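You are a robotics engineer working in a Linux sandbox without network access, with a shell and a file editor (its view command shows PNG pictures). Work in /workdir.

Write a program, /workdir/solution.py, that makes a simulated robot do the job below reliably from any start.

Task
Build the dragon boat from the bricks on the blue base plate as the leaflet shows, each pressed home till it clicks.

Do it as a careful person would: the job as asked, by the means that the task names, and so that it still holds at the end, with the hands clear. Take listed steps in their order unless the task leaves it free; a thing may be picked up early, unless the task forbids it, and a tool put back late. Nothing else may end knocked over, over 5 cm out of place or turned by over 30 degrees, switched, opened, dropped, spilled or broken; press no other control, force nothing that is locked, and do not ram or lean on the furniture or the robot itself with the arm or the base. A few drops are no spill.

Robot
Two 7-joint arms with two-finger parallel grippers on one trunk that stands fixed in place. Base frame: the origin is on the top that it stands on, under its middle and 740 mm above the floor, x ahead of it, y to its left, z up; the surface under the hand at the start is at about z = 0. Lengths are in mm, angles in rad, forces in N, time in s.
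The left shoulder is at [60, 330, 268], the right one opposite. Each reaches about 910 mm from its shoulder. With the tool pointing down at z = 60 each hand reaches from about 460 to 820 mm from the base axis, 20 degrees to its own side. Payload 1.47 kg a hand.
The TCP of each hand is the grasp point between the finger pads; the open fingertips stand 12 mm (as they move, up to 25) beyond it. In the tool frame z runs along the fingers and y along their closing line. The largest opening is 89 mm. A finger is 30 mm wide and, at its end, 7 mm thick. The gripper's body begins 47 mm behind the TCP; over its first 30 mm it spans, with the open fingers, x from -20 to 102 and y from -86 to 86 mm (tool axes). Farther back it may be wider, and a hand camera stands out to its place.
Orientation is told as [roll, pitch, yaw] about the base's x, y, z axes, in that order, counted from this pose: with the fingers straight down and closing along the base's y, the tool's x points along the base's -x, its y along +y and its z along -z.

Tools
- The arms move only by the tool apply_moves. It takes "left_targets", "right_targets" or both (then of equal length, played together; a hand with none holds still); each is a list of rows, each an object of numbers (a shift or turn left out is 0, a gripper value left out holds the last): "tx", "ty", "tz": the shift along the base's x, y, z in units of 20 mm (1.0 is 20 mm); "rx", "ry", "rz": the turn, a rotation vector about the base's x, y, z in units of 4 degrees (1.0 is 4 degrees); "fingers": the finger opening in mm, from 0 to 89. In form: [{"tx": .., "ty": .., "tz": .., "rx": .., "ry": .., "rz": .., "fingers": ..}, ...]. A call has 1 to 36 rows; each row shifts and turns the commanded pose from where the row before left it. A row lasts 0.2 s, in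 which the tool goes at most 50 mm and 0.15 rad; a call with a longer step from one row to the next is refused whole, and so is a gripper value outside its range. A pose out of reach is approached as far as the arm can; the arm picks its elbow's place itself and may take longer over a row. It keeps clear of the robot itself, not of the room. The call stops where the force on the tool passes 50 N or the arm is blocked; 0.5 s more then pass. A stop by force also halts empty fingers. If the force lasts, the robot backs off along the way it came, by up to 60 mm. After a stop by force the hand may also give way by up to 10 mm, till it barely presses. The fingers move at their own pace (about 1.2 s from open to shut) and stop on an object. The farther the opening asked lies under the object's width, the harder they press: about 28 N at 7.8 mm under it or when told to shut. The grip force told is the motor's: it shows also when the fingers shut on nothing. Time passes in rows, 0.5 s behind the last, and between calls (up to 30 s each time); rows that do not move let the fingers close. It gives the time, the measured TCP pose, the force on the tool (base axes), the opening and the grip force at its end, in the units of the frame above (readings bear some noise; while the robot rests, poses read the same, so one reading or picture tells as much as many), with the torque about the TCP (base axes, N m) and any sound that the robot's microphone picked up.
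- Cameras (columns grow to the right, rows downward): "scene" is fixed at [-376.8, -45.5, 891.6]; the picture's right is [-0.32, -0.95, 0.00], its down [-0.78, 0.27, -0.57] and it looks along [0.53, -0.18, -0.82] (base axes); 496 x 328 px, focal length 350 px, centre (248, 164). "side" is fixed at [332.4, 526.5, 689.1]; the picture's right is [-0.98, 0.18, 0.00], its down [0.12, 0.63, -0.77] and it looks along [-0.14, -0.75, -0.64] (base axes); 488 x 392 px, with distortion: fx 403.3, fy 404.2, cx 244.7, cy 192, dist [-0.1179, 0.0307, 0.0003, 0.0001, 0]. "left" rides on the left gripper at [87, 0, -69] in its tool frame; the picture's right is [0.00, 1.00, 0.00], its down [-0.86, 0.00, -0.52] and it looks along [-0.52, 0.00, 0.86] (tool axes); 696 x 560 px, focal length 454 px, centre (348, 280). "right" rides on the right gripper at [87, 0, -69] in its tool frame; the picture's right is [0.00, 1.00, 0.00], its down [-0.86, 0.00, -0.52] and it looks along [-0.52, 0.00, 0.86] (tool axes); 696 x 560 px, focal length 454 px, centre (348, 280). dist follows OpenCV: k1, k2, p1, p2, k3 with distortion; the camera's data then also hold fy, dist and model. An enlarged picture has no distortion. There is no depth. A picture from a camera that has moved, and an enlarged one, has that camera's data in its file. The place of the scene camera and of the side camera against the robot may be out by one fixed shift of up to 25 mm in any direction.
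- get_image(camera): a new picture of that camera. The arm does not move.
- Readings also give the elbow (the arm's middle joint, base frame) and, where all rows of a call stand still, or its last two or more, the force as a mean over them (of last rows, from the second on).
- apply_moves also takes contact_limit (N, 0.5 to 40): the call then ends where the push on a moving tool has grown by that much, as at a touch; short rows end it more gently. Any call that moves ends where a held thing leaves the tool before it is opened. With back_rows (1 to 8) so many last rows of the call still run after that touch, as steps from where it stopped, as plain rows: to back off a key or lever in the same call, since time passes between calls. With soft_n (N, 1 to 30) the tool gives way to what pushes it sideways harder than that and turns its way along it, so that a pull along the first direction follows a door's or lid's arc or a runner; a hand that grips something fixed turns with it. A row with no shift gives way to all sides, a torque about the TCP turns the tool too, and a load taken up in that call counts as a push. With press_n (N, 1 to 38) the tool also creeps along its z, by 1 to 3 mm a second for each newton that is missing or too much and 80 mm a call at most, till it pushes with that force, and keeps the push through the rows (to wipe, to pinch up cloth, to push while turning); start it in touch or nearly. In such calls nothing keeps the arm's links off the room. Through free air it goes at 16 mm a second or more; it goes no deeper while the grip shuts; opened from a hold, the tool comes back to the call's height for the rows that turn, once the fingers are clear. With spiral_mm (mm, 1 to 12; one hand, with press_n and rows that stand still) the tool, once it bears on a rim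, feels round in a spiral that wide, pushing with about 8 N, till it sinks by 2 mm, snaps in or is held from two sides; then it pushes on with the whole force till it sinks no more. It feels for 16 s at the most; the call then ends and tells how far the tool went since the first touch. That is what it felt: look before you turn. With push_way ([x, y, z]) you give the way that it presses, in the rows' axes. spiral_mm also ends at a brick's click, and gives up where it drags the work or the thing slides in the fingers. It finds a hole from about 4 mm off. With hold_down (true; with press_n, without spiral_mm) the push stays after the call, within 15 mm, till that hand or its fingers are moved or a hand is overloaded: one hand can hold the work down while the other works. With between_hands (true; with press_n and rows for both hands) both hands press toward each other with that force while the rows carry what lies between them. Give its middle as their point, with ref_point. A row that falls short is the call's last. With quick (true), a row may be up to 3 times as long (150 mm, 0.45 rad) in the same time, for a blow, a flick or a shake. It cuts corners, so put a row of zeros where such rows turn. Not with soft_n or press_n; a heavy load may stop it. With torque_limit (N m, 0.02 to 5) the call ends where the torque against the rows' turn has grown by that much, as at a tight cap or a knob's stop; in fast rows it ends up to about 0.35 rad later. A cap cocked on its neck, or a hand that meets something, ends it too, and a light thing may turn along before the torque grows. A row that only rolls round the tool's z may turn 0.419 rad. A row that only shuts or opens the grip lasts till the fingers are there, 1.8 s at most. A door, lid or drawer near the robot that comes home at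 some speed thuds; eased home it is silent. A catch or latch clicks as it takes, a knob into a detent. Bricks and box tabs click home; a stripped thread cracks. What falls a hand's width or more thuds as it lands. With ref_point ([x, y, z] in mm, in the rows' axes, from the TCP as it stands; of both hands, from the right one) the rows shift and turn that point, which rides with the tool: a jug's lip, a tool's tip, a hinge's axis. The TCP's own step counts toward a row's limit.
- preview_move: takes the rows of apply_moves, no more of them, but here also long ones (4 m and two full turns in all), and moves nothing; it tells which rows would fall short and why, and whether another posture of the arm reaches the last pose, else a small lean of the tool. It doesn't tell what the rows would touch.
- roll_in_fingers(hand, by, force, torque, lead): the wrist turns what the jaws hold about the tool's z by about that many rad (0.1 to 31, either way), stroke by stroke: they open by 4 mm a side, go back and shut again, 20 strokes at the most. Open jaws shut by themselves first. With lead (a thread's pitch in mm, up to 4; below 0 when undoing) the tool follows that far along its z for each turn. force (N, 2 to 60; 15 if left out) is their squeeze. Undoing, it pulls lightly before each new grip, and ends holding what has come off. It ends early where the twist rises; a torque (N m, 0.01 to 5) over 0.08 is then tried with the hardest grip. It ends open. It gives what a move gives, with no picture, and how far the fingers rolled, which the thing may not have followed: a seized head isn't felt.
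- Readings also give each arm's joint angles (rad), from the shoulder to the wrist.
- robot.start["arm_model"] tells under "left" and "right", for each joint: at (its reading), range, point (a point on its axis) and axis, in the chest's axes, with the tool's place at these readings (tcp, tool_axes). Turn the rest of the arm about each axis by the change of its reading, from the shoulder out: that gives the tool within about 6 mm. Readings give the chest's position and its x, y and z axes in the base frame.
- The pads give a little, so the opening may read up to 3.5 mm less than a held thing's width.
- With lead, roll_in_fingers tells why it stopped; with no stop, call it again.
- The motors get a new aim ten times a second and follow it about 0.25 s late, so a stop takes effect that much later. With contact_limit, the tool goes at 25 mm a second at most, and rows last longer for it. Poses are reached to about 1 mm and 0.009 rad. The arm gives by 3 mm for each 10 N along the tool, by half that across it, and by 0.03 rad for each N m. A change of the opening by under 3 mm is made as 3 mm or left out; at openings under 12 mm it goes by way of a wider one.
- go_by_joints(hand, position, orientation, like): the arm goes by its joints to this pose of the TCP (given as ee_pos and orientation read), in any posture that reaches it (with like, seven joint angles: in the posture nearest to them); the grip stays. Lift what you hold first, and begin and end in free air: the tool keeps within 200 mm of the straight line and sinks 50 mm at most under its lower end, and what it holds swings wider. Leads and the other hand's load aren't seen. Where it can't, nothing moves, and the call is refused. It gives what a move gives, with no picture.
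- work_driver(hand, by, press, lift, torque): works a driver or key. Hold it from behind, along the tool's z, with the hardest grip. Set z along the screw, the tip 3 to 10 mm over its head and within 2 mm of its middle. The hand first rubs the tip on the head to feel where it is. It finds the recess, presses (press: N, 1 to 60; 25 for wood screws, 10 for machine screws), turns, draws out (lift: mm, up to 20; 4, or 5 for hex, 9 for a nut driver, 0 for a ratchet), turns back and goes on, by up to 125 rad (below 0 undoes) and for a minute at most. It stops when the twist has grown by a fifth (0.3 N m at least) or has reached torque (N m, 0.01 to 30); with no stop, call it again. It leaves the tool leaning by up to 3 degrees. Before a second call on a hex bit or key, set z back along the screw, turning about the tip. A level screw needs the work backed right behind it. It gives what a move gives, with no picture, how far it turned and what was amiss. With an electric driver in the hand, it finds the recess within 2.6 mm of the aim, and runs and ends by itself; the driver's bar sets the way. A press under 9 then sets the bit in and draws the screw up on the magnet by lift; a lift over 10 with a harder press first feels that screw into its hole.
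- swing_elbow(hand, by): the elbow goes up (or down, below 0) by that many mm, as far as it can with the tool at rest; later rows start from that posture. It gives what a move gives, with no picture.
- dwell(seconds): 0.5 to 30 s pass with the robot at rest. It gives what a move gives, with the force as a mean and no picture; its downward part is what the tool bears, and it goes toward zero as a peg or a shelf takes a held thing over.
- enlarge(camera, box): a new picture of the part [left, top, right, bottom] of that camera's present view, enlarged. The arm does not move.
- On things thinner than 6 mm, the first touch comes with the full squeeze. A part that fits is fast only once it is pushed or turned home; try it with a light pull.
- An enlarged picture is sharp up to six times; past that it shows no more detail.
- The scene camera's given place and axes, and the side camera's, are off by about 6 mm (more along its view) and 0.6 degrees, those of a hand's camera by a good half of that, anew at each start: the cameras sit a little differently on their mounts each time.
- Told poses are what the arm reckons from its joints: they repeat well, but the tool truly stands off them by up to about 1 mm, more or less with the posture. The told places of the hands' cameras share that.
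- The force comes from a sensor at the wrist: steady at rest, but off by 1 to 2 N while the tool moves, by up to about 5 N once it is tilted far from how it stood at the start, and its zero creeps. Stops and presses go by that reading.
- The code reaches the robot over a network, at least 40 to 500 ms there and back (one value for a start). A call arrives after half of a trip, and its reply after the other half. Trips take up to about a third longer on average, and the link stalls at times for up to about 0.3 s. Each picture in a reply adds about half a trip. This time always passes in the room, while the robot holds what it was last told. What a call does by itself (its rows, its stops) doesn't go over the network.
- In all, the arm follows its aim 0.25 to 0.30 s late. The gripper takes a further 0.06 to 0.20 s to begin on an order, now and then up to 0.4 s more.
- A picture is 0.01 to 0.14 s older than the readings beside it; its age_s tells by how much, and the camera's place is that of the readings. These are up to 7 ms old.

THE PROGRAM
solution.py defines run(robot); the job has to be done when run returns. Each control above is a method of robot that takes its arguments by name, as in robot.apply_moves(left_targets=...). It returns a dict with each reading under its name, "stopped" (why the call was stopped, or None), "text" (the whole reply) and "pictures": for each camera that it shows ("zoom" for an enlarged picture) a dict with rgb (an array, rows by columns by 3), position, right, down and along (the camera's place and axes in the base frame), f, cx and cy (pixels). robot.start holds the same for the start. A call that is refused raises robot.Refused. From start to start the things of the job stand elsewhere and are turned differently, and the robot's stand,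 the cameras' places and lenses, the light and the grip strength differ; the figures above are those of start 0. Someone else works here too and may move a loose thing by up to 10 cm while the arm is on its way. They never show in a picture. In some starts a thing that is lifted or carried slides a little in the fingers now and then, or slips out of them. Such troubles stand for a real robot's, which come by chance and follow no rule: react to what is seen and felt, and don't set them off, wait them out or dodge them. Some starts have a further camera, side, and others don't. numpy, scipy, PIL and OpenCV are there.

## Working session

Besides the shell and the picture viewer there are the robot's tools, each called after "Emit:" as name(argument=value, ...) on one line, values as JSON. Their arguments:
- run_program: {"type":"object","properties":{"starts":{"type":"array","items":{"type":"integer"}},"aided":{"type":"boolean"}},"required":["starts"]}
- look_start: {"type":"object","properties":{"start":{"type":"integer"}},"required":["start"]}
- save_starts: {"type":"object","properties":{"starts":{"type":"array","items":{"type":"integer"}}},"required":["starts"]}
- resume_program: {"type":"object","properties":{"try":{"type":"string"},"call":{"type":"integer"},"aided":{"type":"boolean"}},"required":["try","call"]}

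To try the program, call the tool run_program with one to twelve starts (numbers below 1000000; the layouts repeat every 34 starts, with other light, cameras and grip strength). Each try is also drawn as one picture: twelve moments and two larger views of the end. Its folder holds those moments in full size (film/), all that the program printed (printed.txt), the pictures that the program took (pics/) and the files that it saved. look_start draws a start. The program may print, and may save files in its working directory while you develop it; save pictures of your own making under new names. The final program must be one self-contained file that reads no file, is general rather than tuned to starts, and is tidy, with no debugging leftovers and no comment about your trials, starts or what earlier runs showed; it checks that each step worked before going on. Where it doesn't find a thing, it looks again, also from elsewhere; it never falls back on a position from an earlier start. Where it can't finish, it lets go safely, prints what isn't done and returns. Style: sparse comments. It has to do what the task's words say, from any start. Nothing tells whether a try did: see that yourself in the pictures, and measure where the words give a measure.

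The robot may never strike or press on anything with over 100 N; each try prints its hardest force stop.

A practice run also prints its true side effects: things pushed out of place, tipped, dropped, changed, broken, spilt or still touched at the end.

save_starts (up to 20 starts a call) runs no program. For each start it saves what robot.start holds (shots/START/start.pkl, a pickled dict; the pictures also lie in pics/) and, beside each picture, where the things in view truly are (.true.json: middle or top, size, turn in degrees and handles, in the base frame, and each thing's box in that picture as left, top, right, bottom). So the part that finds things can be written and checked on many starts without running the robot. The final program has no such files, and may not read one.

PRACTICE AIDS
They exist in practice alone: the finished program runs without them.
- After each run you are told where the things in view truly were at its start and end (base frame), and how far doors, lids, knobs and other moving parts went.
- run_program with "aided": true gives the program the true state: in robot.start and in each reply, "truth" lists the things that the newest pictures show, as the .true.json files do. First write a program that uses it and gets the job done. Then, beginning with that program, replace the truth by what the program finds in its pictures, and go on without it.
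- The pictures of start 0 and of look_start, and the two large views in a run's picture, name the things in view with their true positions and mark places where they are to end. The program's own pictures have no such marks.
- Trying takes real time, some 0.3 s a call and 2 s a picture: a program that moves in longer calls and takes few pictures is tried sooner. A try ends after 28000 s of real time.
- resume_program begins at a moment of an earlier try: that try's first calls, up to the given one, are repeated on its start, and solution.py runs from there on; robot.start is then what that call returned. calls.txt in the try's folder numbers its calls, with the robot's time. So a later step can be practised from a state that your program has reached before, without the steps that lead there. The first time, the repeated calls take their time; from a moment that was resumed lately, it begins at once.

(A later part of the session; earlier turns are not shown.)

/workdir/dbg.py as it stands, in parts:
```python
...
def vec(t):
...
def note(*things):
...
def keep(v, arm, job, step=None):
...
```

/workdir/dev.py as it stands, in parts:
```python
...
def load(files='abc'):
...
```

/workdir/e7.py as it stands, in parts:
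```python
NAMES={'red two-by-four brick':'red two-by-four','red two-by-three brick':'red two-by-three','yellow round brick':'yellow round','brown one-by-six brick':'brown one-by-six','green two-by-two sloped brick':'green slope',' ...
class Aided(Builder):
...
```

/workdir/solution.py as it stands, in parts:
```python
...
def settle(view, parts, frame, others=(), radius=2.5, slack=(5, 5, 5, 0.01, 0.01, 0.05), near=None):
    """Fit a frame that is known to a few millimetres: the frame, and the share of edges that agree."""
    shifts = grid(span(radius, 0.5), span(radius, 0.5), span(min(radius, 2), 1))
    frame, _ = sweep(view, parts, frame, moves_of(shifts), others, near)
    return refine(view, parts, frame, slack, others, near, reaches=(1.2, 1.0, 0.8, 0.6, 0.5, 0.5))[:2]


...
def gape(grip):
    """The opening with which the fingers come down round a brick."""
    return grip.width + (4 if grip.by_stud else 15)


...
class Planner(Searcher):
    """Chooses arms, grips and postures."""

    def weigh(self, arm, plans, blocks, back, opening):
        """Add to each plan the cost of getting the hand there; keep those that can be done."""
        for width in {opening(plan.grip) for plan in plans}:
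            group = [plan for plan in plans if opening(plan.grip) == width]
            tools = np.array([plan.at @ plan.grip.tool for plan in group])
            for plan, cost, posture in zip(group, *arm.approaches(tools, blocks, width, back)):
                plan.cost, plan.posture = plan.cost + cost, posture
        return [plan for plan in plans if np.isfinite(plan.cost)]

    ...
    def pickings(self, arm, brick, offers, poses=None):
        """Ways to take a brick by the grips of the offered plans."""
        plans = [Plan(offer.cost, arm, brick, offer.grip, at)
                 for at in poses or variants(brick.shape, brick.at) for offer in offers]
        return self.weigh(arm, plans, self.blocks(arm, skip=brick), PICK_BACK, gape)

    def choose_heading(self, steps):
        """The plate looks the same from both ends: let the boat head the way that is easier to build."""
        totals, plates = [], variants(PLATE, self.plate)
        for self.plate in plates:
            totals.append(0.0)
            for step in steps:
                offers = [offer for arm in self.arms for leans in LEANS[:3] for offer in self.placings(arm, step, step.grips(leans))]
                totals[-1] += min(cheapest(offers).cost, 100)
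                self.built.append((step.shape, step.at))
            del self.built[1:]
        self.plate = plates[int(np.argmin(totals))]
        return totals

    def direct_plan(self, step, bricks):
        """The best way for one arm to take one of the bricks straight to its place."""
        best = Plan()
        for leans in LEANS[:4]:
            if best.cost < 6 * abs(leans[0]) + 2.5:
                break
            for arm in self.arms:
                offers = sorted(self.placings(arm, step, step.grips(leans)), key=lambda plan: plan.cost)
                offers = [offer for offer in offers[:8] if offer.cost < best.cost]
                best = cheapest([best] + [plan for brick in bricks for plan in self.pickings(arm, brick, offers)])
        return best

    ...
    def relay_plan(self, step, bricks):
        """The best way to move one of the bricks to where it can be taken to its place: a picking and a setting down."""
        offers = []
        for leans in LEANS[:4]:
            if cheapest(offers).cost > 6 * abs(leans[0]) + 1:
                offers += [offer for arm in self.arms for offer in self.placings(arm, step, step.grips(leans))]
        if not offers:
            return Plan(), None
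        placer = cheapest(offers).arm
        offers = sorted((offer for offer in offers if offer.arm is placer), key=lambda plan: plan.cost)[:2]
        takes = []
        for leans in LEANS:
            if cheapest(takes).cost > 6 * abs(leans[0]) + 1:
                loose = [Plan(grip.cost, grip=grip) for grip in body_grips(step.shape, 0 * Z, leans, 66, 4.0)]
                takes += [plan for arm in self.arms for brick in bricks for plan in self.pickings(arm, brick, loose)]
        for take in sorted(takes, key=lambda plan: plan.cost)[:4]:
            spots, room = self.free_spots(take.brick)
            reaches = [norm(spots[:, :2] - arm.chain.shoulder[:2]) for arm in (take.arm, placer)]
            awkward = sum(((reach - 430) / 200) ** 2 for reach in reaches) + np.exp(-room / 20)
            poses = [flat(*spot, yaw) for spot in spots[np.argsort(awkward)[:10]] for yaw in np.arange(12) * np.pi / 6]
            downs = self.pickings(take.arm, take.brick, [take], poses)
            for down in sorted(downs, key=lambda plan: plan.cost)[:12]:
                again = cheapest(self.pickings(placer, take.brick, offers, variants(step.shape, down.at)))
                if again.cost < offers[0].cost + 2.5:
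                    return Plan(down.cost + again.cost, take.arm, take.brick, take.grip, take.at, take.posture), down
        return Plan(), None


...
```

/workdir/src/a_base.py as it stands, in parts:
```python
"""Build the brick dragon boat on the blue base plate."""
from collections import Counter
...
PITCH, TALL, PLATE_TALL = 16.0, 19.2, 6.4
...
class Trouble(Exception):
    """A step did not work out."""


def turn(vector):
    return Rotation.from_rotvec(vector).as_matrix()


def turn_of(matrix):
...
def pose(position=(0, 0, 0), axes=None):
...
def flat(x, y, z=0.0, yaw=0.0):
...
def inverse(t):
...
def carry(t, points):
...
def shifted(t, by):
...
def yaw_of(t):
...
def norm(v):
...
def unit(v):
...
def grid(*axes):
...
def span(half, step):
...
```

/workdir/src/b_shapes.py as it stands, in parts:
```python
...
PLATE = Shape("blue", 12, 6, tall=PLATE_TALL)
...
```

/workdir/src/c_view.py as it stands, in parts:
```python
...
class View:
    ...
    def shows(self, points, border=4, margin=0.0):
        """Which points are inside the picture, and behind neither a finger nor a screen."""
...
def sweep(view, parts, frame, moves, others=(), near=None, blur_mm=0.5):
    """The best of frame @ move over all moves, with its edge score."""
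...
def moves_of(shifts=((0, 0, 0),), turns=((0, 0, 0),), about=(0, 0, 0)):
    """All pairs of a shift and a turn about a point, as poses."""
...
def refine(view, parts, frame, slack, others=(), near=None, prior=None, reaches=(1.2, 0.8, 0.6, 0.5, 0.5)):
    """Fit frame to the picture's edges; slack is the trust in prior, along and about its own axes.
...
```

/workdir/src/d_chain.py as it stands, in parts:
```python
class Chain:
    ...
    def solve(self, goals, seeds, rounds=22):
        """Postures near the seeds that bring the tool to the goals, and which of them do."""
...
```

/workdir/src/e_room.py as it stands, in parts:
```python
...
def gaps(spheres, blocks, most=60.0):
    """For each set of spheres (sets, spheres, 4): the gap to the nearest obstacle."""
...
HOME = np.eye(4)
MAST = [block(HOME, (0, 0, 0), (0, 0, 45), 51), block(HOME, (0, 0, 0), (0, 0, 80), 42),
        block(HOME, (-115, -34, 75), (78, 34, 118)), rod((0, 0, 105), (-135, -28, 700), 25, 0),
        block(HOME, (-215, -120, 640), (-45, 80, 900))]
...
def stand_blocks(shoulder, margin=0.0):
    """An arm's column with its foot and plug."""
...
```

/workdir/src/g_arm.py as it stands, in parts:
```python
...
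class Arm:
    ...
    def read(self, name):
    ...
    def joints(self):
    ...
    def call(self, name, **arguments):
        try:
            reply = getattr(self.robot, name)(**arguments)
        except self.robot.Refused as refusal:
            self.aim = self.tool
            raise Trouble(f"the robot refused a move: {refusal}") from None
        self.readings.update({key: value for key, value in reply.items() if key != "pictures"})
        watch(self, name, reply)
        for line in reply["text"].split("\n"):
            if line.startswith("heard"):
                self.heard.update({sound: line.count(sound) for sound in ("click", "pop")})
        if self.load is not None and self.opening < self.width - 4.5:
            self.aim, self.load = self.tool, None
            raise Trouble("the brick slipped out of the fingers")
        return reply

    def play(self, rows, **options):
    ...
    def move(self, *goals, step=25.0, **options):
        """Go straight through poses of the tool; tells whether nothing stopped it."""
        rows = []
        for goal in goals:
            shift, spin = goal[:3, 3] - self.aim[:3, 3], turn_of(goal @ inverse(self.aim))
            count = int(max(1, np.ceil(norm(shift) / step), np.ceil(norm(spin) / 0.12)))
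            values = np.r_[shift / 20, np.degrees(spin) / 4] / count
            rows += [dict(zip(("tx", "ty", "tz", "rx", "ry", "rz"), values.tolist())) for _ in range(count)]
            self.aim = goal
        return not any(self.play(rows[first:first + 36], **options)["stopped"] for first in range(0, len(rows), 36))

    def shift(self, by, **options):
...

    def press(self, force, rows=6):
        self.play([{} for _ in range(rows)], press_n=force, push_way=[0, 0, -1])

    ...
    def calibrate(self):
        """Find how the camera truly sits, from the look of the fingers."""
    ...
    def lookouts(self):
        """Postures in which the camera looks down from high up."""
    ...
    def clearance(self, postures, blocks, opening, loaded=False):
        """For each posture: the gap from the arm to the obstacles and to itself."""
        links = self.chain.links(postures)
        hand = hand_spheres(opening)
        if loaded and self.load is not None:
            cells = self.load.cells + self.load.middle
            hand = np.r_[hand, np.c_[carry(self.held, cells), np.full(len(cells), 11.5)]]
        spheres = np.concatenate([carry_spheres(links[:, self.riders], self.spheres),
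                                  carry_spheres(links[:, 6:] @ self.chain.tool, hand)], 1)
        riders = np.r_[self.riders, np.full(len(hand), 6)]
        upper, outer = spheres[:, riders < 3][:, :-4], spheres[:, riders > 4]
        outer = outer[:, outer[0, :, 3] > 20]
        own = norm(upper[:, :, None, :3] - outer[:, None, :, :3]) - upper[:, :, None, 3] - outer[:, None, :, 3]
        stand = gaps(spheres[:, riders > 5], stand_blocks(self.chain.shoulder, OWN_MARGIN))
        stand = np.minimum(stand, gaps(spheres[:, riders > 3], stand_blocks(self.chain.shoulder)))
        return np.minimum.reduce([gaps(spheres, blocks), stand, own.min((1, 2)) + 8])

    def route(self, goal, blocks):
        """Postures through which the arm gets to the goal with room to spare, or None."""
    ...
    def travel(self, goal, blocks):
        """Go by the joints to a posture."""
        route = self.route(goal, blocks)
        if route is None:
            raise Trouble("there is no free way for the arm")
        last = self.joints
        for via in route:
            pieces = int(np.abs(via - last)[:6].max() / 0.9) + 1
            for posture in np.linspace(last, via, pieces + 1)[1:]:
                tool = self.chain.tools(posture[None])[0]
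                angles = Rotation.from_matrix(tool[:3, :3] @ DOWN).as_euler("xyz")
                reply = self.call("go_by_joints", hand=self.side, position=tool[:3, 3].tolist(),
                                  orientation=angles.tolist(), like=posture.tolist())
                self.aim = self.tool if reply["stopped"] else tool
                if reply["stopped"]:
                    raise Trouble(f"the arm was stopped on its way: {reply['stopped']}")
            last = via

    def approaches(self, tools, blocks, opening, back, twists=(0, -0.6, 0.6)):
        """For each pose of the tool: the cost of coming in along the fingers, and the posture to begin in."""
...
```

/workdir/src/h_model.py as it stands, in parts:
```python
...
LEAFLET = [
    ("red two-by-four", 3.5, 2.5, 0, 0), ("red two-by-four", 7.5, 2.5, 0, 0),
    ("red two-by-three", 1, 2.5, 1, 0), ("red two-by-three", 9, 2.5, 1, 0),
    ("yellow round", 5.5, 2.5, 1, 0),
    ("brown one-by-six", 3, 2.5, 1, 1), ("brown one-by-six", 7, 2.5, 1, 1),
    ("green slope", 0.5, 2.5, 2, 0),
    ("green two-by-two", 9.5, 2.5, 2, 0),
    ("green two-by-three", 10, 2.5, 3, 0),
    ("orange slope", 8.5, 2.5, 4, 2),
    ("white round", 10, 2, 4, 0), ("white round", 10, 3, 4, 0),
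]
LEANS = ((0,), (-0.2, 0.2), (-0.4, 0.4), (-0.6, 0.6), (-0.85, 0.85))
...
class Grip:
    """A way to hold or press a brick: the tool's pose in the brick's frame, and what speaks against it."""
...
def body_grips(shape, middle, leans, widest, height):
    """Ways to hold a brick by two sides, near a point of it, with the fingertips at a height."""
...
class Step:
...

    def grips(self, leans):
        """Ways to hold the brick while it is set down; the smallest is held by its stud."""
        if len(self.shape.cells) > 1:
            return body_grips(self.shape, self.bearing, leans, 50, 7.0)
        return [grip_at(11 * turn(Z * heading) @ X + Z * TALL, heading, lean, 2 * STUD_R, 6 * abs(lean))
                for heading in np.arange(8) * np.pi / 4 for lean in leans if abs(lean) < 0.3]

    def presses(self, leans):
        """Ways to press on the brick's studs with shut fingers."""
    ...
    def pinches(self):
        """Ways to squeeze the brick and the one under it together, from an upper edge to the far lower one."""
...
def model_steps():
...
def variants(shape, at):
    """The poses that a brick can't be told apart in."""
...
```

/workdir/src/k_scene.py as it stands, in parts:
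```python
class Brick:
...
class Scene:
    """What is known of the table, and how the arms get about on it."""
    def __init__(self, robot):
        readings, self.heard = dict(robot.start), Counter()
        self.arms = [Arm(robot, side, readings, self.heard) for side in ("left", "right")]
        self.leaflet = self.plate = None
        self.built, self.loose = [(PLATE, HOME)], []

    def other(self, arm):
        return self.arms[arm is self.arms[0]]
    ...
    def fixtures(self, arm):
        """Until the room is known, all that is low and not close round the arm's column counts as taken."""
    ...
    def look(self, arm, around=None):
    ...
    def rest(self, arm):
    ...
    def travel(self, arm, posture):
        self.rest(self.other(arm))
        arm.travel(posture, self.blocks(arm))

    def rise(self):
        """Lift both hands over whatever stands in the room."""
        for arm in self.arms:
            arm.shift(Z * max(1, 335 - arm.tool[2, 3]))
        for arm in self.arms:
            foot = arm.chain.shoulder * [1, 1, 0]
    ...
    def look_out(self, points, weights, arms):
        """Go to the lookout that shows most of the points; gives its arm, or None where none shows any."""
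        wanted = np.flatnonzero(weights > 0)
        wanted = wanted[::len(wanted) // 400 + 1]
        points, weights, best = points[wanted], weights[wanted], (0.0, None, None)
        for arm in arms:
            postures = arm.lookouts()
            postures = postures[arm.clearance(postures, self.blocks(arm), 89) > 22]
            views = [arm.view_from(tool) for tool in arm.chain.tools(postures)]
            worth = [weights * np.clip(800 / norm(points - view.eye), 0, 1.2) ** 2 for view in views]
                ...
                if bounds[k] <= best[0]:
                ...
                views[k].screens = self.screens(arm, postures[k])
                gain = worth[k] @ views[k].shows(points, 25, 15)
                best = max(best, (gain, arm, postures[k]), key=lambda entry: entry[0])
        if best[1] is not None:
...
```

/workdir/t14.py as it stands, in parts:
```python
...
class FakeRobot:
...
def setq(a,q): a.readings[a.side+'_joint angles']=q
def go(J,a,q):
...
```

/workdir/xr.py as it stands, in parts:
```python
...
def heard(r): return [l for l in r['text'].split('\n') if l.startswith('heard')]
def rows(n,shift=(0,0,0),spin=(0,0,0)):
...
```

```bash
cd /workdir && python - <<'E'
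def sub(f,a,b,n=1):
    s=open(f).read();assert s.count(a)>=1,(f,a);open(f,'w').write(s.replace(a,b) if n==0 else s.replace(a,b,n))
sub('src/a_base.py','''    """A step did not work out."""
''','''    """A step did not work out."""


class Blocked(Trouble):
    """The arm could not go where it was sent."""
''')
g='src/g_arm.py'
sub(g,'raise Trouble(f"the robot refused','raise Blocked(f"the robot refused')
sub(g,'raise Trouble("there is no free','raise Blocked("there is no free')
sub(g,'raise Trouble(f"the arm was stopped','raise Blocked(f"the arm was stopped')
sub(g,'''        """Go straight through poses of the tool; tells whether nothing stopped it."""''','''        """Go straight through poses of the tool; with a contact limit, tells whether it touched nothing."""''')
sub(g,'''        return not any(self.play(rows[first:first + 36], **options)["stopped"] for first in range(0, len(rows), 36))
''','''        stopped = any(self.play(rows[first:first + 36], **options)["stopped"] for first in range(0, len(rows), 36))
        if stopped and "contact_limit" in options:
            return False
        if stopped or norm(self.aim[:3, 3] - self.tool[:3, 3]) > 8:
            self.aim = self.tool
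            raise Blocked("the hand did not get there")
        return True
''')
sub(g,'''            cells = self.load.cells + self.load.middle
''','''            cells = self.load.shape.cells + self.load.shape.middle
''')
sub(g,'''        if self.load is not None and self.opening < self.width - 4.5:
            self.aim, self.load = self.tool, None
            raise Trouble("the brick slipped out of the fingers")
''','''        if self.load is not None and self.opening < self.width - 4.5:
            self.aim, self.load = self.tool, None
            raise Trouble("the brick slipped out of the fingers")
''')
sub(g,'''    def press(self, force''','''    def release(self, opening):
        self.load = None
        self.grip(opening)

    def press(self, force''')
k='src/k_scene.py'
sub(k,'''        self.built, self.loose = [(PLATE, HOME)], []
''','''        self.built, self.loose = [(PLATE, HOME)], []
        self.goal, self.barred = None, []
''')
sub(k,'''        self.rest(self.other(arm))
        arm.travel(posture, self.blocks(arm))
''','''        self.rest(self.other(arm))
        self.goal = (arm, posture)
        arm.travel(posture, self.blocks(arm))

    def penalty(self, arm, posture):
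        """What speaks against a posture that failed before."""
        return 8 * sum(owner is arm and np.abs(posture - failed).max() < 0.2 for owner, failed in self.barred)
''')
sub(k,'''                gain = worth[k] @ views[k].shows(points, 25, 15)
''','''                gain = worth[k] @ views[k].shows(points, 25, 15) / (1 + self.penalty(arm, postures[k]))
''')
E
cat > src/m_plan.py <<'E'


PICK_BACK, PLACE_BACK = 70.0, 75.0


def gape(grip):
    """The opening with which the fingers come down round a brick."""
    return min(89, grip.width + (4 if grip.by_stud else 15))


class Plan:
    """An arm, the posture it begins in, and its grip on a brick at a pose."""

    def __init__(self, cost=np.inf, arm=None, brick=None, grip=None, at=None, posture=None):
        self.cost, self.arm, self.brick, self.grip, self.at, self.posture = cost, arm, brick, grip, at, posture


def cheapest(plans):
    return min(plans, key=lambda plan: plan.cost, default=Plan())


def ranked(plans, count):
    return sorted(plans, key=lambda plan: plan.cost)[:count]


def least_leaning(options):
    """The plans that options(leans) gives, with more and more lean as long as that may pay."""
    found = []
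    for leans in LEANS:
        if cheapest(found).cost > 6 * abs(leans[0]) + 2:
            found += options(leans)
    return found


class Planner(Searcher):
    """Chooses arms, grips and postures."""

    def weigh(self, arm, plans, blocks, back, opening):
        """Add to each plan the cost of getting the hand there; keep those that can be done."""
        for width in {opening(plan.grip) for plan in plans}:
            group = [plan for plan in plans if opening(plan.grip) == width]
            tools = np.array([plan.at @ plan.grip.tool for plan in group])
            for plan, cost, posture in zip(group, *arm.approaches(tools, blocks, width, back)):
                plan.cost, plan.posture = plan.cost + cost + self.penalty(arm, posture), posture
        return [plan for plan in plans if np.isfinite(plan.cost)]

    def placings(self, step, grips, arms=None):
        """Ways to reach a brick's place in the model with the grips."""
        at, found = shifted(self.plate @ step.at, Z * 2), []
        for arm in arms or self.arms:
            plans = [Plan(grip.cost, arm, None, grip, at) for grip in grips]
            found += self.weigh(arm, plans, self.blocks(arm, level=step.at[2, 3]), PLACE_BACK, lambda grip: grip.width + 2)
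        return found

    def pickings(self, arm, brick, offers, poses=None):
        """Ways to take a brick by the grips of the offered plans."""
        plans = [Plan(offer.cost, arm, brick, offer.grip, at)
                 for at in poses or variants(brick.shape, brick.at) for offer in offers]
        return self.weigh(arm, plans, self.blocks(arm, skip=brick), PICK_BACK, gape)

    def choose_heading(self, steps):
        """The plate looks the same from both ends: let the boat head the way that is easier to build."""
        totals, plates = [], variants(PLATE, self.plate)
        for self.plate in plates:
            costs = []
            for step in steps:
                costs.append(cheapest(least_leaning(lambda leans: self.placings(step, step.grips(leans)))).cost)
                self.built.append((step.shape, step.at))
                if step.overhung:
                    costs.append(cheapest(self.placings(step, step.pinches())).cost)
            del self.built[1:]
            totals.append(np.minimum(costs, 100).sum())
        self.plate = plates[int(np.argmin(totals))]
        note("heading", np.array(totals))

    def direct_plan(self, step, bricks):
        """The best way for one arm to take one of the bricks straight to its place."""
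        def options(leans):
            offers = {arm: ranked(self.placings(step, step.grips(leans), [arm]), 8) for arm in self.arms}
            return [plan for arm in self.arms for brick in bricks for plan in self.pickings(arm, brick, offers[arm])]

        return cheapest(least_leaning(options))

    def downs(self, arm, brick, grip, arms):
        """Ways to set a brick down on a free spot that the arms reach with ease."""
        spots = carry(self.leaflet, grid(span(480, 40), np.arange(-560, -170, 40.0), [0]))
        blocks = self.blocks(arm, skip=brick) + stand_blocks(arm.chain.shoulder)
        room = gaps(np.c_[spots + Z * 15, np.zeros(len(spots))][:, None], blocks, 150) - norm(brick.shape.half) - 32
        reaches = [norm(spots[:, :2] - each.chain.shoulder[:2]) for each in arms]
        awkward = sum(((reach - 430) / 200) ** 2 for reach in reaches) + np.exp(-room / 20) + 100 * (room < 0)
        poses = [flat(*spot, yaw) for spot in spots[np.argsort(awkward)[:10]] for yaw in np.arange(12) * np.pi / 6]
        return ranked(self.pickings(arm, brick, [Plan(0.0, grip=grip)], poses), 12)

    def relay_plan(self, step, bricks):
        """The best way to move one of the bricks to where it can be taken to its place: a picking and a setting down."""
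        def takes(leans):
            offers = [Plan(grip.cost, grip=grip) for grip in body_grips(step.shape, 0 * Z, leans, 66, 4.0)]
            return [plan for arm in self.arms for brick in bricks for plan in self.pickings(arm, brick, offers)]

        offers = least_leaning(lambda leans: self.placings(step, step.grips(leans)))
        placer = cheapest(offers).arm
        offers = ranked([offer for offer in offers if offer.arm is placer], 2)
        for take in ranked(least_leaning(takes), 4) if offers else []:
            for down in self.downs(take.arm, take.brick, take.grip, (take.arm, placer)):
                again = cheapest(self.pickings(placer, take.brick, offers, variants(step.shape, down.at)))
                if again.cost < offers[0].cost + 2.5:
                    take.cost += down.cost + again.cost
                    return take, down
        return Plan(), None
E
cat > src/n_build.py <<'E'


STARTED = 3.9


def forces(studs, most=38.0):
    """Pushes, from light to firm, that take so many studs home."""
    return sorted({min(most, 3 + 2.2 * studs + k * (2.5 + 0.5 * studs)) for k in range(4)})


class Builder(Planner):
    """Takes the bricks and sets them in."""

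    def take(self, plan):
        arm, brick, grip = plan.arm, plan.brick, plan.grip
        self.travel(arm, plan.posture)
        arm.grip(gape(grip))
        variant = inverse(brick.at) @ plan.at
        self.check_brick(arm, brick)
        at = brick.at @ variant
        tool = at @ grip.tool
        arm.move(tool @ pose(-Z * PICK_BACK), tool @ pose(-Z * 32))
        self.loose.remove(brick)
        self.lead = at[:3, 3]
        if not arm.move(tool @ pose(-Z * 2.5 * grip.by_stud), step=8, contact_limit=6):
            raise Trouble("the fingers met something on the way down")
        if grip.by_stud:
            arm.grip(11.5)
            arm.move(shifted(tool, -Z * 3), step=0.7, contact_limit=3)
            note("stud touch", vec(inverse(tool) @ arm.tool), arm.read("ft_force"))
        arm.grip(0)
        note("grip", arm.opening, arm.read("gripper_force"))
        if not -3.8 < arm.opening - grip.width < 1.5:
            arm.grip(gape(grip))
            raise Trouble("the fingers did not get the brick")
        held = inverse(arm.tool) @ at
        arm.load, arm.held, arm.width = brick, shifted(held, -Y * held[1, 3]), grip.width
        arm.move(shifted(tool, Z * 6), shifted(tool, Z * 6) @ pose(-Z * PICK_BACK))
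        self.check_load(arm)

    def set_down(self, arm, down=None):
        """Stand the held brick on the table."""
        grip = Grip(inverse(arm.held), arm.width)
        down = down or cheapest(self.downs(arm, arm.load, grip, [arm]))
        if down.arm is None:
            raise Trouble("there is no place to set the brick down")
        self.travel(arm, down.posture)
        self.check_load(arm)
        tool = down.at @ inverse(arm.held)
        arm.move(tool @ pose(-Z * PICK_BACK), tool @ pose(-Z * 30))
        arm.move(shifted(tool, Z * 3), step=8, contact_limit=6)
        arm.move(shifted(tool, -Z * 3), step=1, contact_limit=3)
        brick, at = arm.load, arm.tool @ arm.held
        arm.release(gape(grip))
        self.loose.append(Brick(brick.name, flat(*at[:2, 3], 0, yaw_of(at))))
        arm.move(arm.aim @ pose(-Z * PICK_BACK))

    def fetch(self, step):
        """Get a step's brick into a hand that can set it in, by way of another spot if need be."""
        for _ in range(3):
            bricks = [brick for brick in self.loose if brick.name == step.name]
            plan = self.direct_plan(step, bricks)
            relay, down = self.relay_plan(step, bricks) if plan.cost > 8 else (Plan(), None)
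            if relay.cost < plan.cost or plan.arm is None and relay.arm:
                note("RELAY", relay.arm.side, relay.cost, plan.cost, vec(relay.grip.tool))
                self.take(relay)
                self.set_down(relay.arm, down)
            elif plan.arm:
                note("STEP", step.name, plan.arm.side, plan.cost, vec(plan.grip.tool))
                self.take(plan)
                return plan.arm
        raise Trouble("no hand can bring the brick to its place")

    def measure(self, arm, step):
        """Look closely at the held brick and its place; gives the brick's pose against its place."""
        seat = self.plate @ step.at
        view = arm.look(np.r_[load_points(arm), carry(seat, step.bearing + grid([-42, 42], [-42, 42], [0]))])
        self.check_load(arm, view)
        at = view.tool @ arm.held
        plate, agreement = settle(view, self.built, self.plate, [(step.shape, at)], near=(seat[:3, 3], 110))
        error = inverse(plate @ step.at) @ at
        note("  error", vec(error), agreement)
        keep(view, arm, self, step)
        if agreement < 0.55:
            self.lead, self.plate_known = seat[:3, 3], False
            raise Trouble("the model is not where it was")
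        self.plate = plate
        return error

    def over(self, arm, step, offset):
        """The tool's pose with the held brick at an offset from its place."""
        return self.plate @ step.at @ pose(offset) @ inverse(arm.held)

    def align(self, arm, step, offset):
        """The arm takes steps of a millimetre: go to the nearest, and lean a little for the rest."""
        goal = self.plate @ step.at @ pose(offset)
        wanted = goal @ inverse(arm.held)
        arm.move(wanted, step=8)
        place, lean = arm.tool[:3, 3], np.zeros(3)
        for left in range(3, -1, -1):
            miss = (carry(goal, step.bearing) - carry(arm.tool @ arm.held, step.bearing)) * [1, 1, 0]
            if norm(miss) < 0.2 or not left:
                break
            lean += 0.8 * np.cross(miss, Z) / (place[2] - goal[2, 3])
            lean *= min(1, 0.024 / norm(lean))
            arm.move(pose(place, turn(lean) @ wanted[:3, :3]))
        arm.move(pose(place, arm.aim[:3, :3]))

    def lower(self, arm, by):
        """Go down a little; gives the force that this met."""
        before = arm.read("ft_force")[2]
        arm.shift(-Z * by, step=1.5)
        return arm.read("ft_force")[2] - before

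    def enter(self, arm, step):
        """Bring the held brick down between its neighbours, to just over its studs."""
        for _ in range(8):
            self.measure(arm, step)
            if step.crowded:
                self.align(arm, step, step.away * 1.2 + Z * 20.7)
                if self.lower(arm, 3.6) > 2:
                    note("enter failed")
                    arm.shift(Z * 3.6)
                    continue
            if arm.move(self.over(arm, step, step.away * 0.9 + Z * 6.5), step=4, contact_limit=6):
                return True
            note("descent stopped")
            arm.move(self.over(arm, step, step.away * 0.9 + Z * 24))
        return False

    def start(self, arm, step):
        """Bring the held brick onto its studs; tells whether they have entered."""
        self.measure(arm, step)
        drift, sink = np.zeros(3), 2.6 if step.overhung else 3.4
        for attempt in range(12):
            self.align(arm, step, step.away * 0.1 - drift + Z * 5.5)
            if (step.crowded or attempt > 1) and norm(self.measure(arm, step)[:2, 3] + drift[:2]) > 0.45:
                self.align(arm, step, step.away * 0.1 - drift + Z * 5.5)
            hover = arm.tool @ arm.held
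            force = self.lower(arm, sink)
            moved = inverse(hover) @ arm.tool @ arm.held
            drift = (0.5 * (carry(moved, step.bearing) - step.bearing)).clip(-0.4, 0.4) * [1, 1, 0]
            note("touch", force, "drift", drift / 0.5)
            error = self.measure(arm, step)
            offsets = carry(error, step.support) - step.support
            if self.heard["click"] or offsets[:, 2].min() < STARTED and norm(offsets[:, :2]).max() < 1.0:
                note("STARTED at", attempt)
                return True
            arm.shift(Z * sink)
        return False

    def place(self, arm, step):
        """Set the held brick on its studs, press it home if the grip allows, and let go."""
        plan = cheapest(self.placings(step, [Grip(inverse(arm.held), arm.width)], [arm]))
        if plan.cost > 24:
            self.set_down(arm)
            raise Trouble("the brick can't be set in as it is held")
        self.travel(arm, plan.posture)
        self.check_load(arm)
        self.check_model(arm)
        arm.move(self.over(arm, step, Z * 27))
        if not (self.enter(arm, step) and self.start(arm, step)):
            self.back_off(arm)
            self.set_down(arm)
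            raise Trouble("the brick would not go onto its studs")
        self.add(step)
        if not step.overhung and norm(carry(arm.held, step.bearing)[:2]) < 20:
            self.push(arm, forces(len(step.support), 25))
        elif not step.overhung:
            self.lower(arm, 1.2)
        arm.release(arm.width + (3.5 if arm.width < 12 else 6))
        arm.move(arm.aim @ pose(-Z * PICK_BACK))

    def add(self, step):
        self.built.append((step.shape, step.at))
        self.heard["joint"] += max(1, len(step.on))

    def owed(self):
        """How many clicks are still to come."""
        return self.heard["joint"] + self.heard["pop"] - self.heard["click"]

    def push(self, arm, ladder):
        """Press down harder and harder till all has clicked or the tool has sunk all the way."""
        top = arm.tool[2, 3]
        for force in ladder:
            if self.owed() <= 0 or arm.tool[2, 3] < top - 7.5:
                break
            arm.press(force)
            note("press", force, arm.read("ft_force"), self.owed(), arm.tool[2, 3] - top)

    def come_over(self, step, grips, opening):
        """Bring an empty hand over a brick of the model; gives the arm, its grip and the brick's pose."""
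        plan = cheapest(grips)
        if plan.arm is None:
            raise Trouble("no hand can reach the brick to press it home")
        self.travel(plan.arm, plan.posture)
        plan.arm.grip(opening(plan.grip))
        self.check_model(plan.arm)
        return plan.arm, plan.grip, self.plate @ step.at

    def press_home(self, step, studs):
        plans = least_leaning(lambda leans: self.placings(step, step.presses(leans)))
        arm, grip, seat = self.come_over(step, plans, lambda grip: 0)
        tool = seat @ grip.tool
        arm.move(tool @ pose(-Z * PLACE_BACK), tool @ pose(-Z * 15), shifted(tool, Z * 5.5))
        self.push(arm, forces(studs))
        arm.move(arm.aim @ pose(-Z * PLACE_BACK))

    def pinch_home(self, step):
        """Squeeze the brick onto the one under it, so that no load falls on that one's studs."""
        arm, grip, seat = self.come_over(step, self.placings(step, step.pinches()), lambda grip: grip.width + 2)
        tool, width = seat @ grip.tool, grip.width - 12
        side = -np.sign(grip.tool[1, 2])
        edge = carry(seat, [-4, side * step.shape.half[1], -TALL])
        note("pinch", arm.side, grip.width, vec(grip.tool))
        arm.move(tool @ pose(-Z * PLACE_BACK), tool @ pose(-Z * 40))
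        if not arm.move(tool, step=8, contact_limit=5):
            raise Blocked("the fingers met something on the way in")
        arm.grip(width - 4)
        arm.shift(Z * 1.2)
        arm.move(pose(edge, turn(seat[:3, 0] * side * 0.028)) @ pose(-edge) @ arm.aim)
        clicks = self.heard["click"]
        for opening in (width - 7, width - 10, width - 13, 0):
            if self.heard["click"] == clicks:
                arm.grip(opening)
                note("  squeeze", arm.opening, arm.read("gripper_force"), arm.read("ft_force"))
        arm.grip(width + 14)
        arm.move(tool, tool @ pose(-Z * PLACE_BACK))

    def seat(self, steps):
        """Press the newest brick till it has clicked, then any other that came loose over it."""
        step = steps[-1]
        bare = [each for each in steps[-2::-1] if not any(later.covers(each) for later in steps)]
        order = [step] + [each for each in step.on if each in bare]
        for count, each in enumerate(order + order + (bare if self.heard["pop"] else [])):
            if self.owed() <= 0:
                break
            note("SEAT", each.name, self.owed())
            if each.overhung:
                self.pinch_home(each)
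            else:
                firm = count >= len(order) and len(each.support) > 1
                self.press_home(each, 8 if firm else len(each.support))
        if self.owed() > 0:
            raise Trouble("the brick has not clicked home")

    def back_off(self, arm):
        """Take a low hand back the way it came."""
        arm.aim = arm.tool
        if arm.load is not None and len(self.built) > self.target:
            arm.release(arm.width + 6)
        if arm.tool[2, 3] < 170:
            lifted = shifted(arm.aim, Z * 28 * (arm.load is not None))
            arm.move(lifted, lifted @ pose(-Z * (45 if arm.load is not None else 70)))

    def do_step(self, steps, index):
        step, self.target = steps[index], index + 1
        self.heard.clear()
        for attempts_left in range(9, -1, -1):
            try:
                self.search(steps[len(self.built) - 1:])
                if len(self.built) <= self.target:
                    holder = next((arm for arm in self.arms if arm.load is not None), None)
                    self.place(holder or self.fetch(step), step)
                return self.seat(steps[:index + 1])
            except Trouble as trouble:
                note("TROUBLE", trouble)
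                print(f"{step.name}: {trouble}")
                if isinstance(trouble, Blocked) and self.goal:
                    self.barred.append(self.goal)
                if self.goal:
                    self.back_off(self.goal[0])
                if not attempts_left:
                    raise
E
python - <<'E'
def sub(f,a,b,n=1):
    s=open(f).read();assert s.count(a)>=1,(f,a);open(f,'w').write(s.replace(a,b) if n==0 else s.replace(a,b,n))
sub('/workdir/src/h_model.py','''    def grips(self, leans):''','''    def covers(self, step):
        """Whether this brick lies over the studs that hold another."""
        point = carry(inverse(self.at) @ step.at, step.bearing)
        return point[2] < -1 and (np.abs(point[:2]) < self.shape.half + 1).all()

    def grips(self, leans):''')
E
cat > src/l_search.py <<'E'


def settle(view, parts, frame, others=(), radius=2.5, slack=(5, 5, 5, 0.01, 0.01, 0.05), near=None):
    """Fit a frame that is known to a few millimetres: the frame, and the share of edges that agree."""
    shifts = grid(span(radius, 0.5), span(radius, 0.5), span(min(radius, 2) * (slack[2] > 0.5), 1))
    frame, _ = sweep(view, parts, frame, moves_of(shifts), others, near)
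    return refine(view, parts, frame, slack, others, near, reaches=(1.2, 1.0, 0.8, 0.6, 0.5, 0.5))[:2]


def room_round(shape, at, growth):
    return carry(at, shape.middle + (shape.outline - shape.middle) * growth)


def load_points(arm):
    return room_round(arm.load.shape, arm.tool @ arm.held, 1.25)


class Searcher(Scene):
    lead, plate_known = None, True

    def check_brick(self, arm, brick):
        view = arm.look(room_round(brick.shape, brick.at, 1.3))
        spin = 0.1 if len(brick.shape.cells) > 1 else 1e-4
        at, agreement = settle(view, [(brick.shape, HOME)], brick.at, radius=3.5, slack=(9, 9, 0.3, 0.002, 0.002, spin))
        note("brick", vec(inverse(brick.at) @ at), agreement)
        brick.at = flat(*at[:3, 3], yaw_of(at))

    def check_load(self, arm, view=None):
        view = view or arm.look(load_points(arm))
        shape, before = arm.load.shape, view.tool @ arm.held
        slack = (5, 5, 5, 0.02, 0.02, 0.03) if len(shape.cells) > 1 else (2, 2, 0.03, 0.001, 0.001, 1e-4)
        at, agreement = settle(view, [(shape, HOME)], before, radius=1.5, slack=slack)
        if agreement < 0.7 and len(shape.cells) > 1:
            shifts, turns = grid(span(9, 1), [0], span(9, 1)), span(0.3, 0.05)[:, None] * Y
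            moves = inverse(arm.held) @ moves_of(shifts, turns, Z * 20) @ arm.held
            wide, _ = sweep(view, [(shape, HOME)], before, moves, blur_mm=0.8)
            at, agreement = max((at, agreement), settle(view, [(shape, HOME)], wide, radius=1, slack=slack), key=lambda fit: fit[1])
        change = vec(view.tool.T @ view.tool * 0 + inverse(view.tool) @ at @ inverse(arm.held))
        arm.held = inverse(view.tool) @ at
        note("load" if agreement > 0.7 and norm(change[:3]) < 1.2 else "LOAD", change, agreement, arm.opening)
        if agreement < 0.7: keep(view, arm, self, None)

    def check_model(self, arm):
        view = arm.look()
        others = [] if arm.load is None else [(arm.load.shape, view.tool @ arm.held)]
        at, agreement = settle(view, self.built, self.plate, others, radius=5)
        note("model", vec(inverse(self.plate) @ at), agreement)
        self.plate = flat(*at[:3, 3], yaw_of(at))
E
cat > e10.py <<'E'
import pickle
NAMES={'red two-by-four brick':'red two-by-four','red two-by-three brick':'red two-by-three','yellow round brick':'yellow round','brown one-by-six brick':'brown one-by-six','green two-by-two sloped brick':'green slope','green two-by-two brick':'green two-by-two','green two-by-three brick':'green two-by-three','orange two-by-two sloped brick':'orange slope','white round brick':'white round'}
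def tpose(t): return flat(*t['centre'][:2],0,np.radians(t['yaw']))
DUMP=[0]
def dump(v,arm,tag):
    DUMP[0]+=1
    pickle.dump(dict(rgb=cv2.imencode(".png",v.rgb)[1],f=v.f,centre=v.centre,camera=v.camera,tool=v.tool,opening=v.opening,screens=v.screens,truth=arm.readings.get('truth'),side=arm.side,q=arm.joints),open(f"s{DUMP[0]:03d}_{tag}.pkl","wb"))
class Aided(Builder):
    def truth(self,arm,name,at):
        T=[t for t in arm.readings.get('truth',[]) if NAMES.get(t['name'],t['name'])==name and t['centre'][2]<14]
        return tpose(min(T,key=lambda t:norm(t['centre'][:2]-at[:2,3]))) if T else None
    def check_brick(self,arm,brick):
        v=self.look(arm);t=self.truth(arm,brick.name,brick.at)
        if t is None or norm(t[:2,3]-brick.at[:2,3])>5:
            dump(v,arm,'moved');self.loose.remove(brick);self.lead=brick.at[:3,3];raise Trouble('the brick has been moved')
        super().check_brick(arm,brick)
    def check_model(self,arm):
        v=self.look(arm);t=self.truth(arm,'blue base plate',self.plate)
        if t is None or norm(t[:2,3]-self.plate[:2,3])>6:
            dump(v,arm,'platemoved');self.plate_known=False;self.lead=self.plate[:3,3];raise Trouble('the plate has been moved')
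        super().check_model(arm)
    def missing(self,steps):
        return Counter(s.name for s in steps)-Counter(b.name for b in self.loose+[a.load for a in self.arms if a.load])
    def search(self,steps):
        if not self.missing(steps) and self.plate_known: return
        cells=carry(self.leaflet,grid(span(640,30),np.arange(-660,70,30.),[10]))
        cells=cells[gaps(np.c_[cells,0*cells[:,0]][:,None],self.room()+MAST+sum([stand_blocks(a.chain.shoulder) for a in self.arms],[]))>8]
        cells=cells[np.minimum(*[norm(cells-a.chain.shoulder*[1,1,0]) for a in self.arms])<820]
        w=np.ones(len(cells)) if self.lead is None else 0.02+np.exp(-(norm(cells-self.lead)/130)**2)
        for k in range(8):
            arm=self.look_out(cells,w,self.arms)
            if arm is None: break
            v=self.look(arm);dump(v,arm,'out');w[v.shows(cells,25,15)]=0;note('lookout',arm.side,arm.joints,(w>0).sum())
            for t in list(arm.readings['truth']):
                c=np.array(t['centre'],float)
                if not v.shows(c[None],10,10)[0]: continue
                if 'plate' in t['name'] and not self.plate_known:
                    at=tpose(t);self.plate_known=True
                    self.plate=at if self.plate is None else min(variants(PLATE,at),key=lambda p:norm(turn_of(inverse(p)@self.plate)))
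                    dump(self.look(arm,c+grid([-125,125],[-125,125],[0])),arm,'zoomplate')
                elif t['name'] in NAMES and not any(norm(b.at[:2,3]-c[:2])<6 for b in self.loose):
                    if self.plate is not None and any(norm(carry(self.plate@at,sh.middle)-c)<7 for sh,at in self.built[1:]): continue
                    if any(a.load and norm(a.tool[:3,3]-c)<70 for a in self.arms): continue
                    dump(self.look(arm,c+grid([-60,60],[-60,60],[0])),arm,'zoom')
                    if len(self.built)>1 or self.lead is not None: note('FOUND',{k:t[k] for k in t if k!='box'})
                    if t.get('tilt',0)>10 or c[2]>14: raise SystemError('tipped')
                    self.loose.append(Brick(NAMES[t['name']],tpose(t)))
            if not self.missing(steps) and self.plate_known: return
        raise SystemError(f'missing {self.missing(steps)}')
def run(robot):
    J=Aided(robot);J.plate_known=False;J.rise();L=[t for t in robot.start['truth'] if 'leaflet' in t['name']]
    for a in J.arms: note('cal',a.calibrate(),vec(inverse(a.told_mount)@a.mount));dump(J.look(a),a,'rest')
    zone=grid([330,450,570],span(400,100),[0,250])
    for a in J.arms:
        J.look_out(zone,np.ones(len(zone)),[a]);dump(J.look(a),a,'leaf');note('leaf',a.joints)
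    J.leaflet=tpose(min(L,key=lambda t:norm(np.array(t['centre'][:2])-[500,0])))
    steps=model_steps();J.search(steps);J.choose_heading(steps)
    if BUILD:
        for k in range(len(steps)): J.do_step(steps,k)
    for a in J.arms: J.rest(a)
    for a in J.arms:
        pts=carry(J.plate,PLATE.corners);J.look_out(pts,np.ones(len(pts)),[a]) and dump(J.look(a,pts),a,'end')
    note('END',[(NAMES.get(t['name'],t['name']),t['centre'][2],t.get('tilt')) for t in a.readings['truth'] if t['name'] in NAMES])
BUILD=True
E
cat > t20.py <<'E'
from t14 import *
for s in range(34):
    if s==25: continue
    st=pickle.load(open(f'shots/{s}/start.pkl','rb'));J=Scene(FakeRobot(st));out=[]
    L=[t for t in ov.truth(s) if 'leaflet' in t['name']];t=min(L,key=lambda t:norm(np.array(t['centre'][:2])-[500,0]));Lf=flat(*t['centre'][:2],0,np.radians(t['yaw']))
    for a in J.arms:
        J.leaflet=Lf;B=J.fixtures(a);J.leaflet=None
        p0=a.tool[:3,3];p1=p0+Z*max(1,335-p0[2]);foot=a.chain.shoulder*[1,1,0];p2=foot+330*unit(p0*[1,1,0]-foot)+570*Z
        q=a.joints[None];gs=[];oks=True
        for p in np.r_[np.linspace(p0,p1,5),np.linspace(p1,p2,10)]:
            q,ok=a.chain.solve(pose(p,a.tool[:3,:3])[None],q);oks&=ok[0];gs.append(a.clearance(q,B,89)[0])
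        setq(a,q[0]);r=a.route(a.rest,J.blocks(a));setq(a,a.rest)
        lo=a.lookouts();lo=lo[a.clearance(lo,J.blocks(a),89)>22]
        out.append(f'{norm(p0*[1,1,0]-foot):.0f} {oks} g0={gs[0]:.0f} min={min(gs):.0f} unk={a.clearance(q,J.blocks(a),89)[0]:.0f} r={r and len(r)} lo={len(lo)} {a.clearance(lo,B,89).min():.0f}')
    print(s,' | '.join(out))
E
python t20.py | awk 'NR<8 || /False|None|min=-|min=[0-9] |unk=-/'
```

```text
0 521 True g0=60 min=60 unk=53 r=1 lo=96 12 | 490 True g0=60 min=60 unk=8 r=1 lo=93 22
1 310 True g0=60 min=60 unk=53 r=1 lo=96 12 | 432 True g0=60 min=60 unk=53 r=1 lo=93 23
2 528 True g0=18 min=18 unk=53 r=1 lo=96 12 | 348 True g0=60 min=60 unk=53 r=1 lo=93 22
3 531 True g0=39 min=36 unk=53 r=1 lo=96 13 | 401 True g0=60 min=60 unk=53 r=1 lo=93 23
4 401 True g0=60 min=60 unk=53 r=1 lo=96 12 | 370 True g0=60 min=60 unk=40 r=1 lo=93 22
5 397 True g0=60 min=60 unk=53 r=1 lo=96 14 | 403 True g0=60 min=60 unk=46 r=1 lo=93 23
6 463 True g0=60 min=60 unk=53 r=1 lo=96 12 | 352 True g0=60 min=60 unk=38 r=1 lo=93 22
21 585 True g0=-3 min=-3 unk=53 r=1 lo=96 12 | 299 True g0=60 min=60 unk=53 r=1 lo=93 22
24 436 True g0=60 min=60 unk=53 r=1 lo=96 12 | 400 True g0=-52 min=-52 unk=53 r=1 lo=93 22
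28 582 True g0=7 min=7 unk=53 r=1 lo=96 12 | 307 True g0=60 min=60 unk=53 r=1 lo=93 22
```

```bash
cd /workdir && sed -i 's/change = vec(view.tool.T @ view.tool \* 0 + inverse(view.tool) @ at @ inverse(arm.held))/change = vec(inverse(view.tool) @ at @ inverse(arm.held))/' src/l_search.py && cat src/*.py dbg.py e10.py > solution.py && python -c "import ast;ast.parse(open('solution.py').read())" && python -m pyflakes solution.py 2>/dev/null | head
```

```text
(no output)
```

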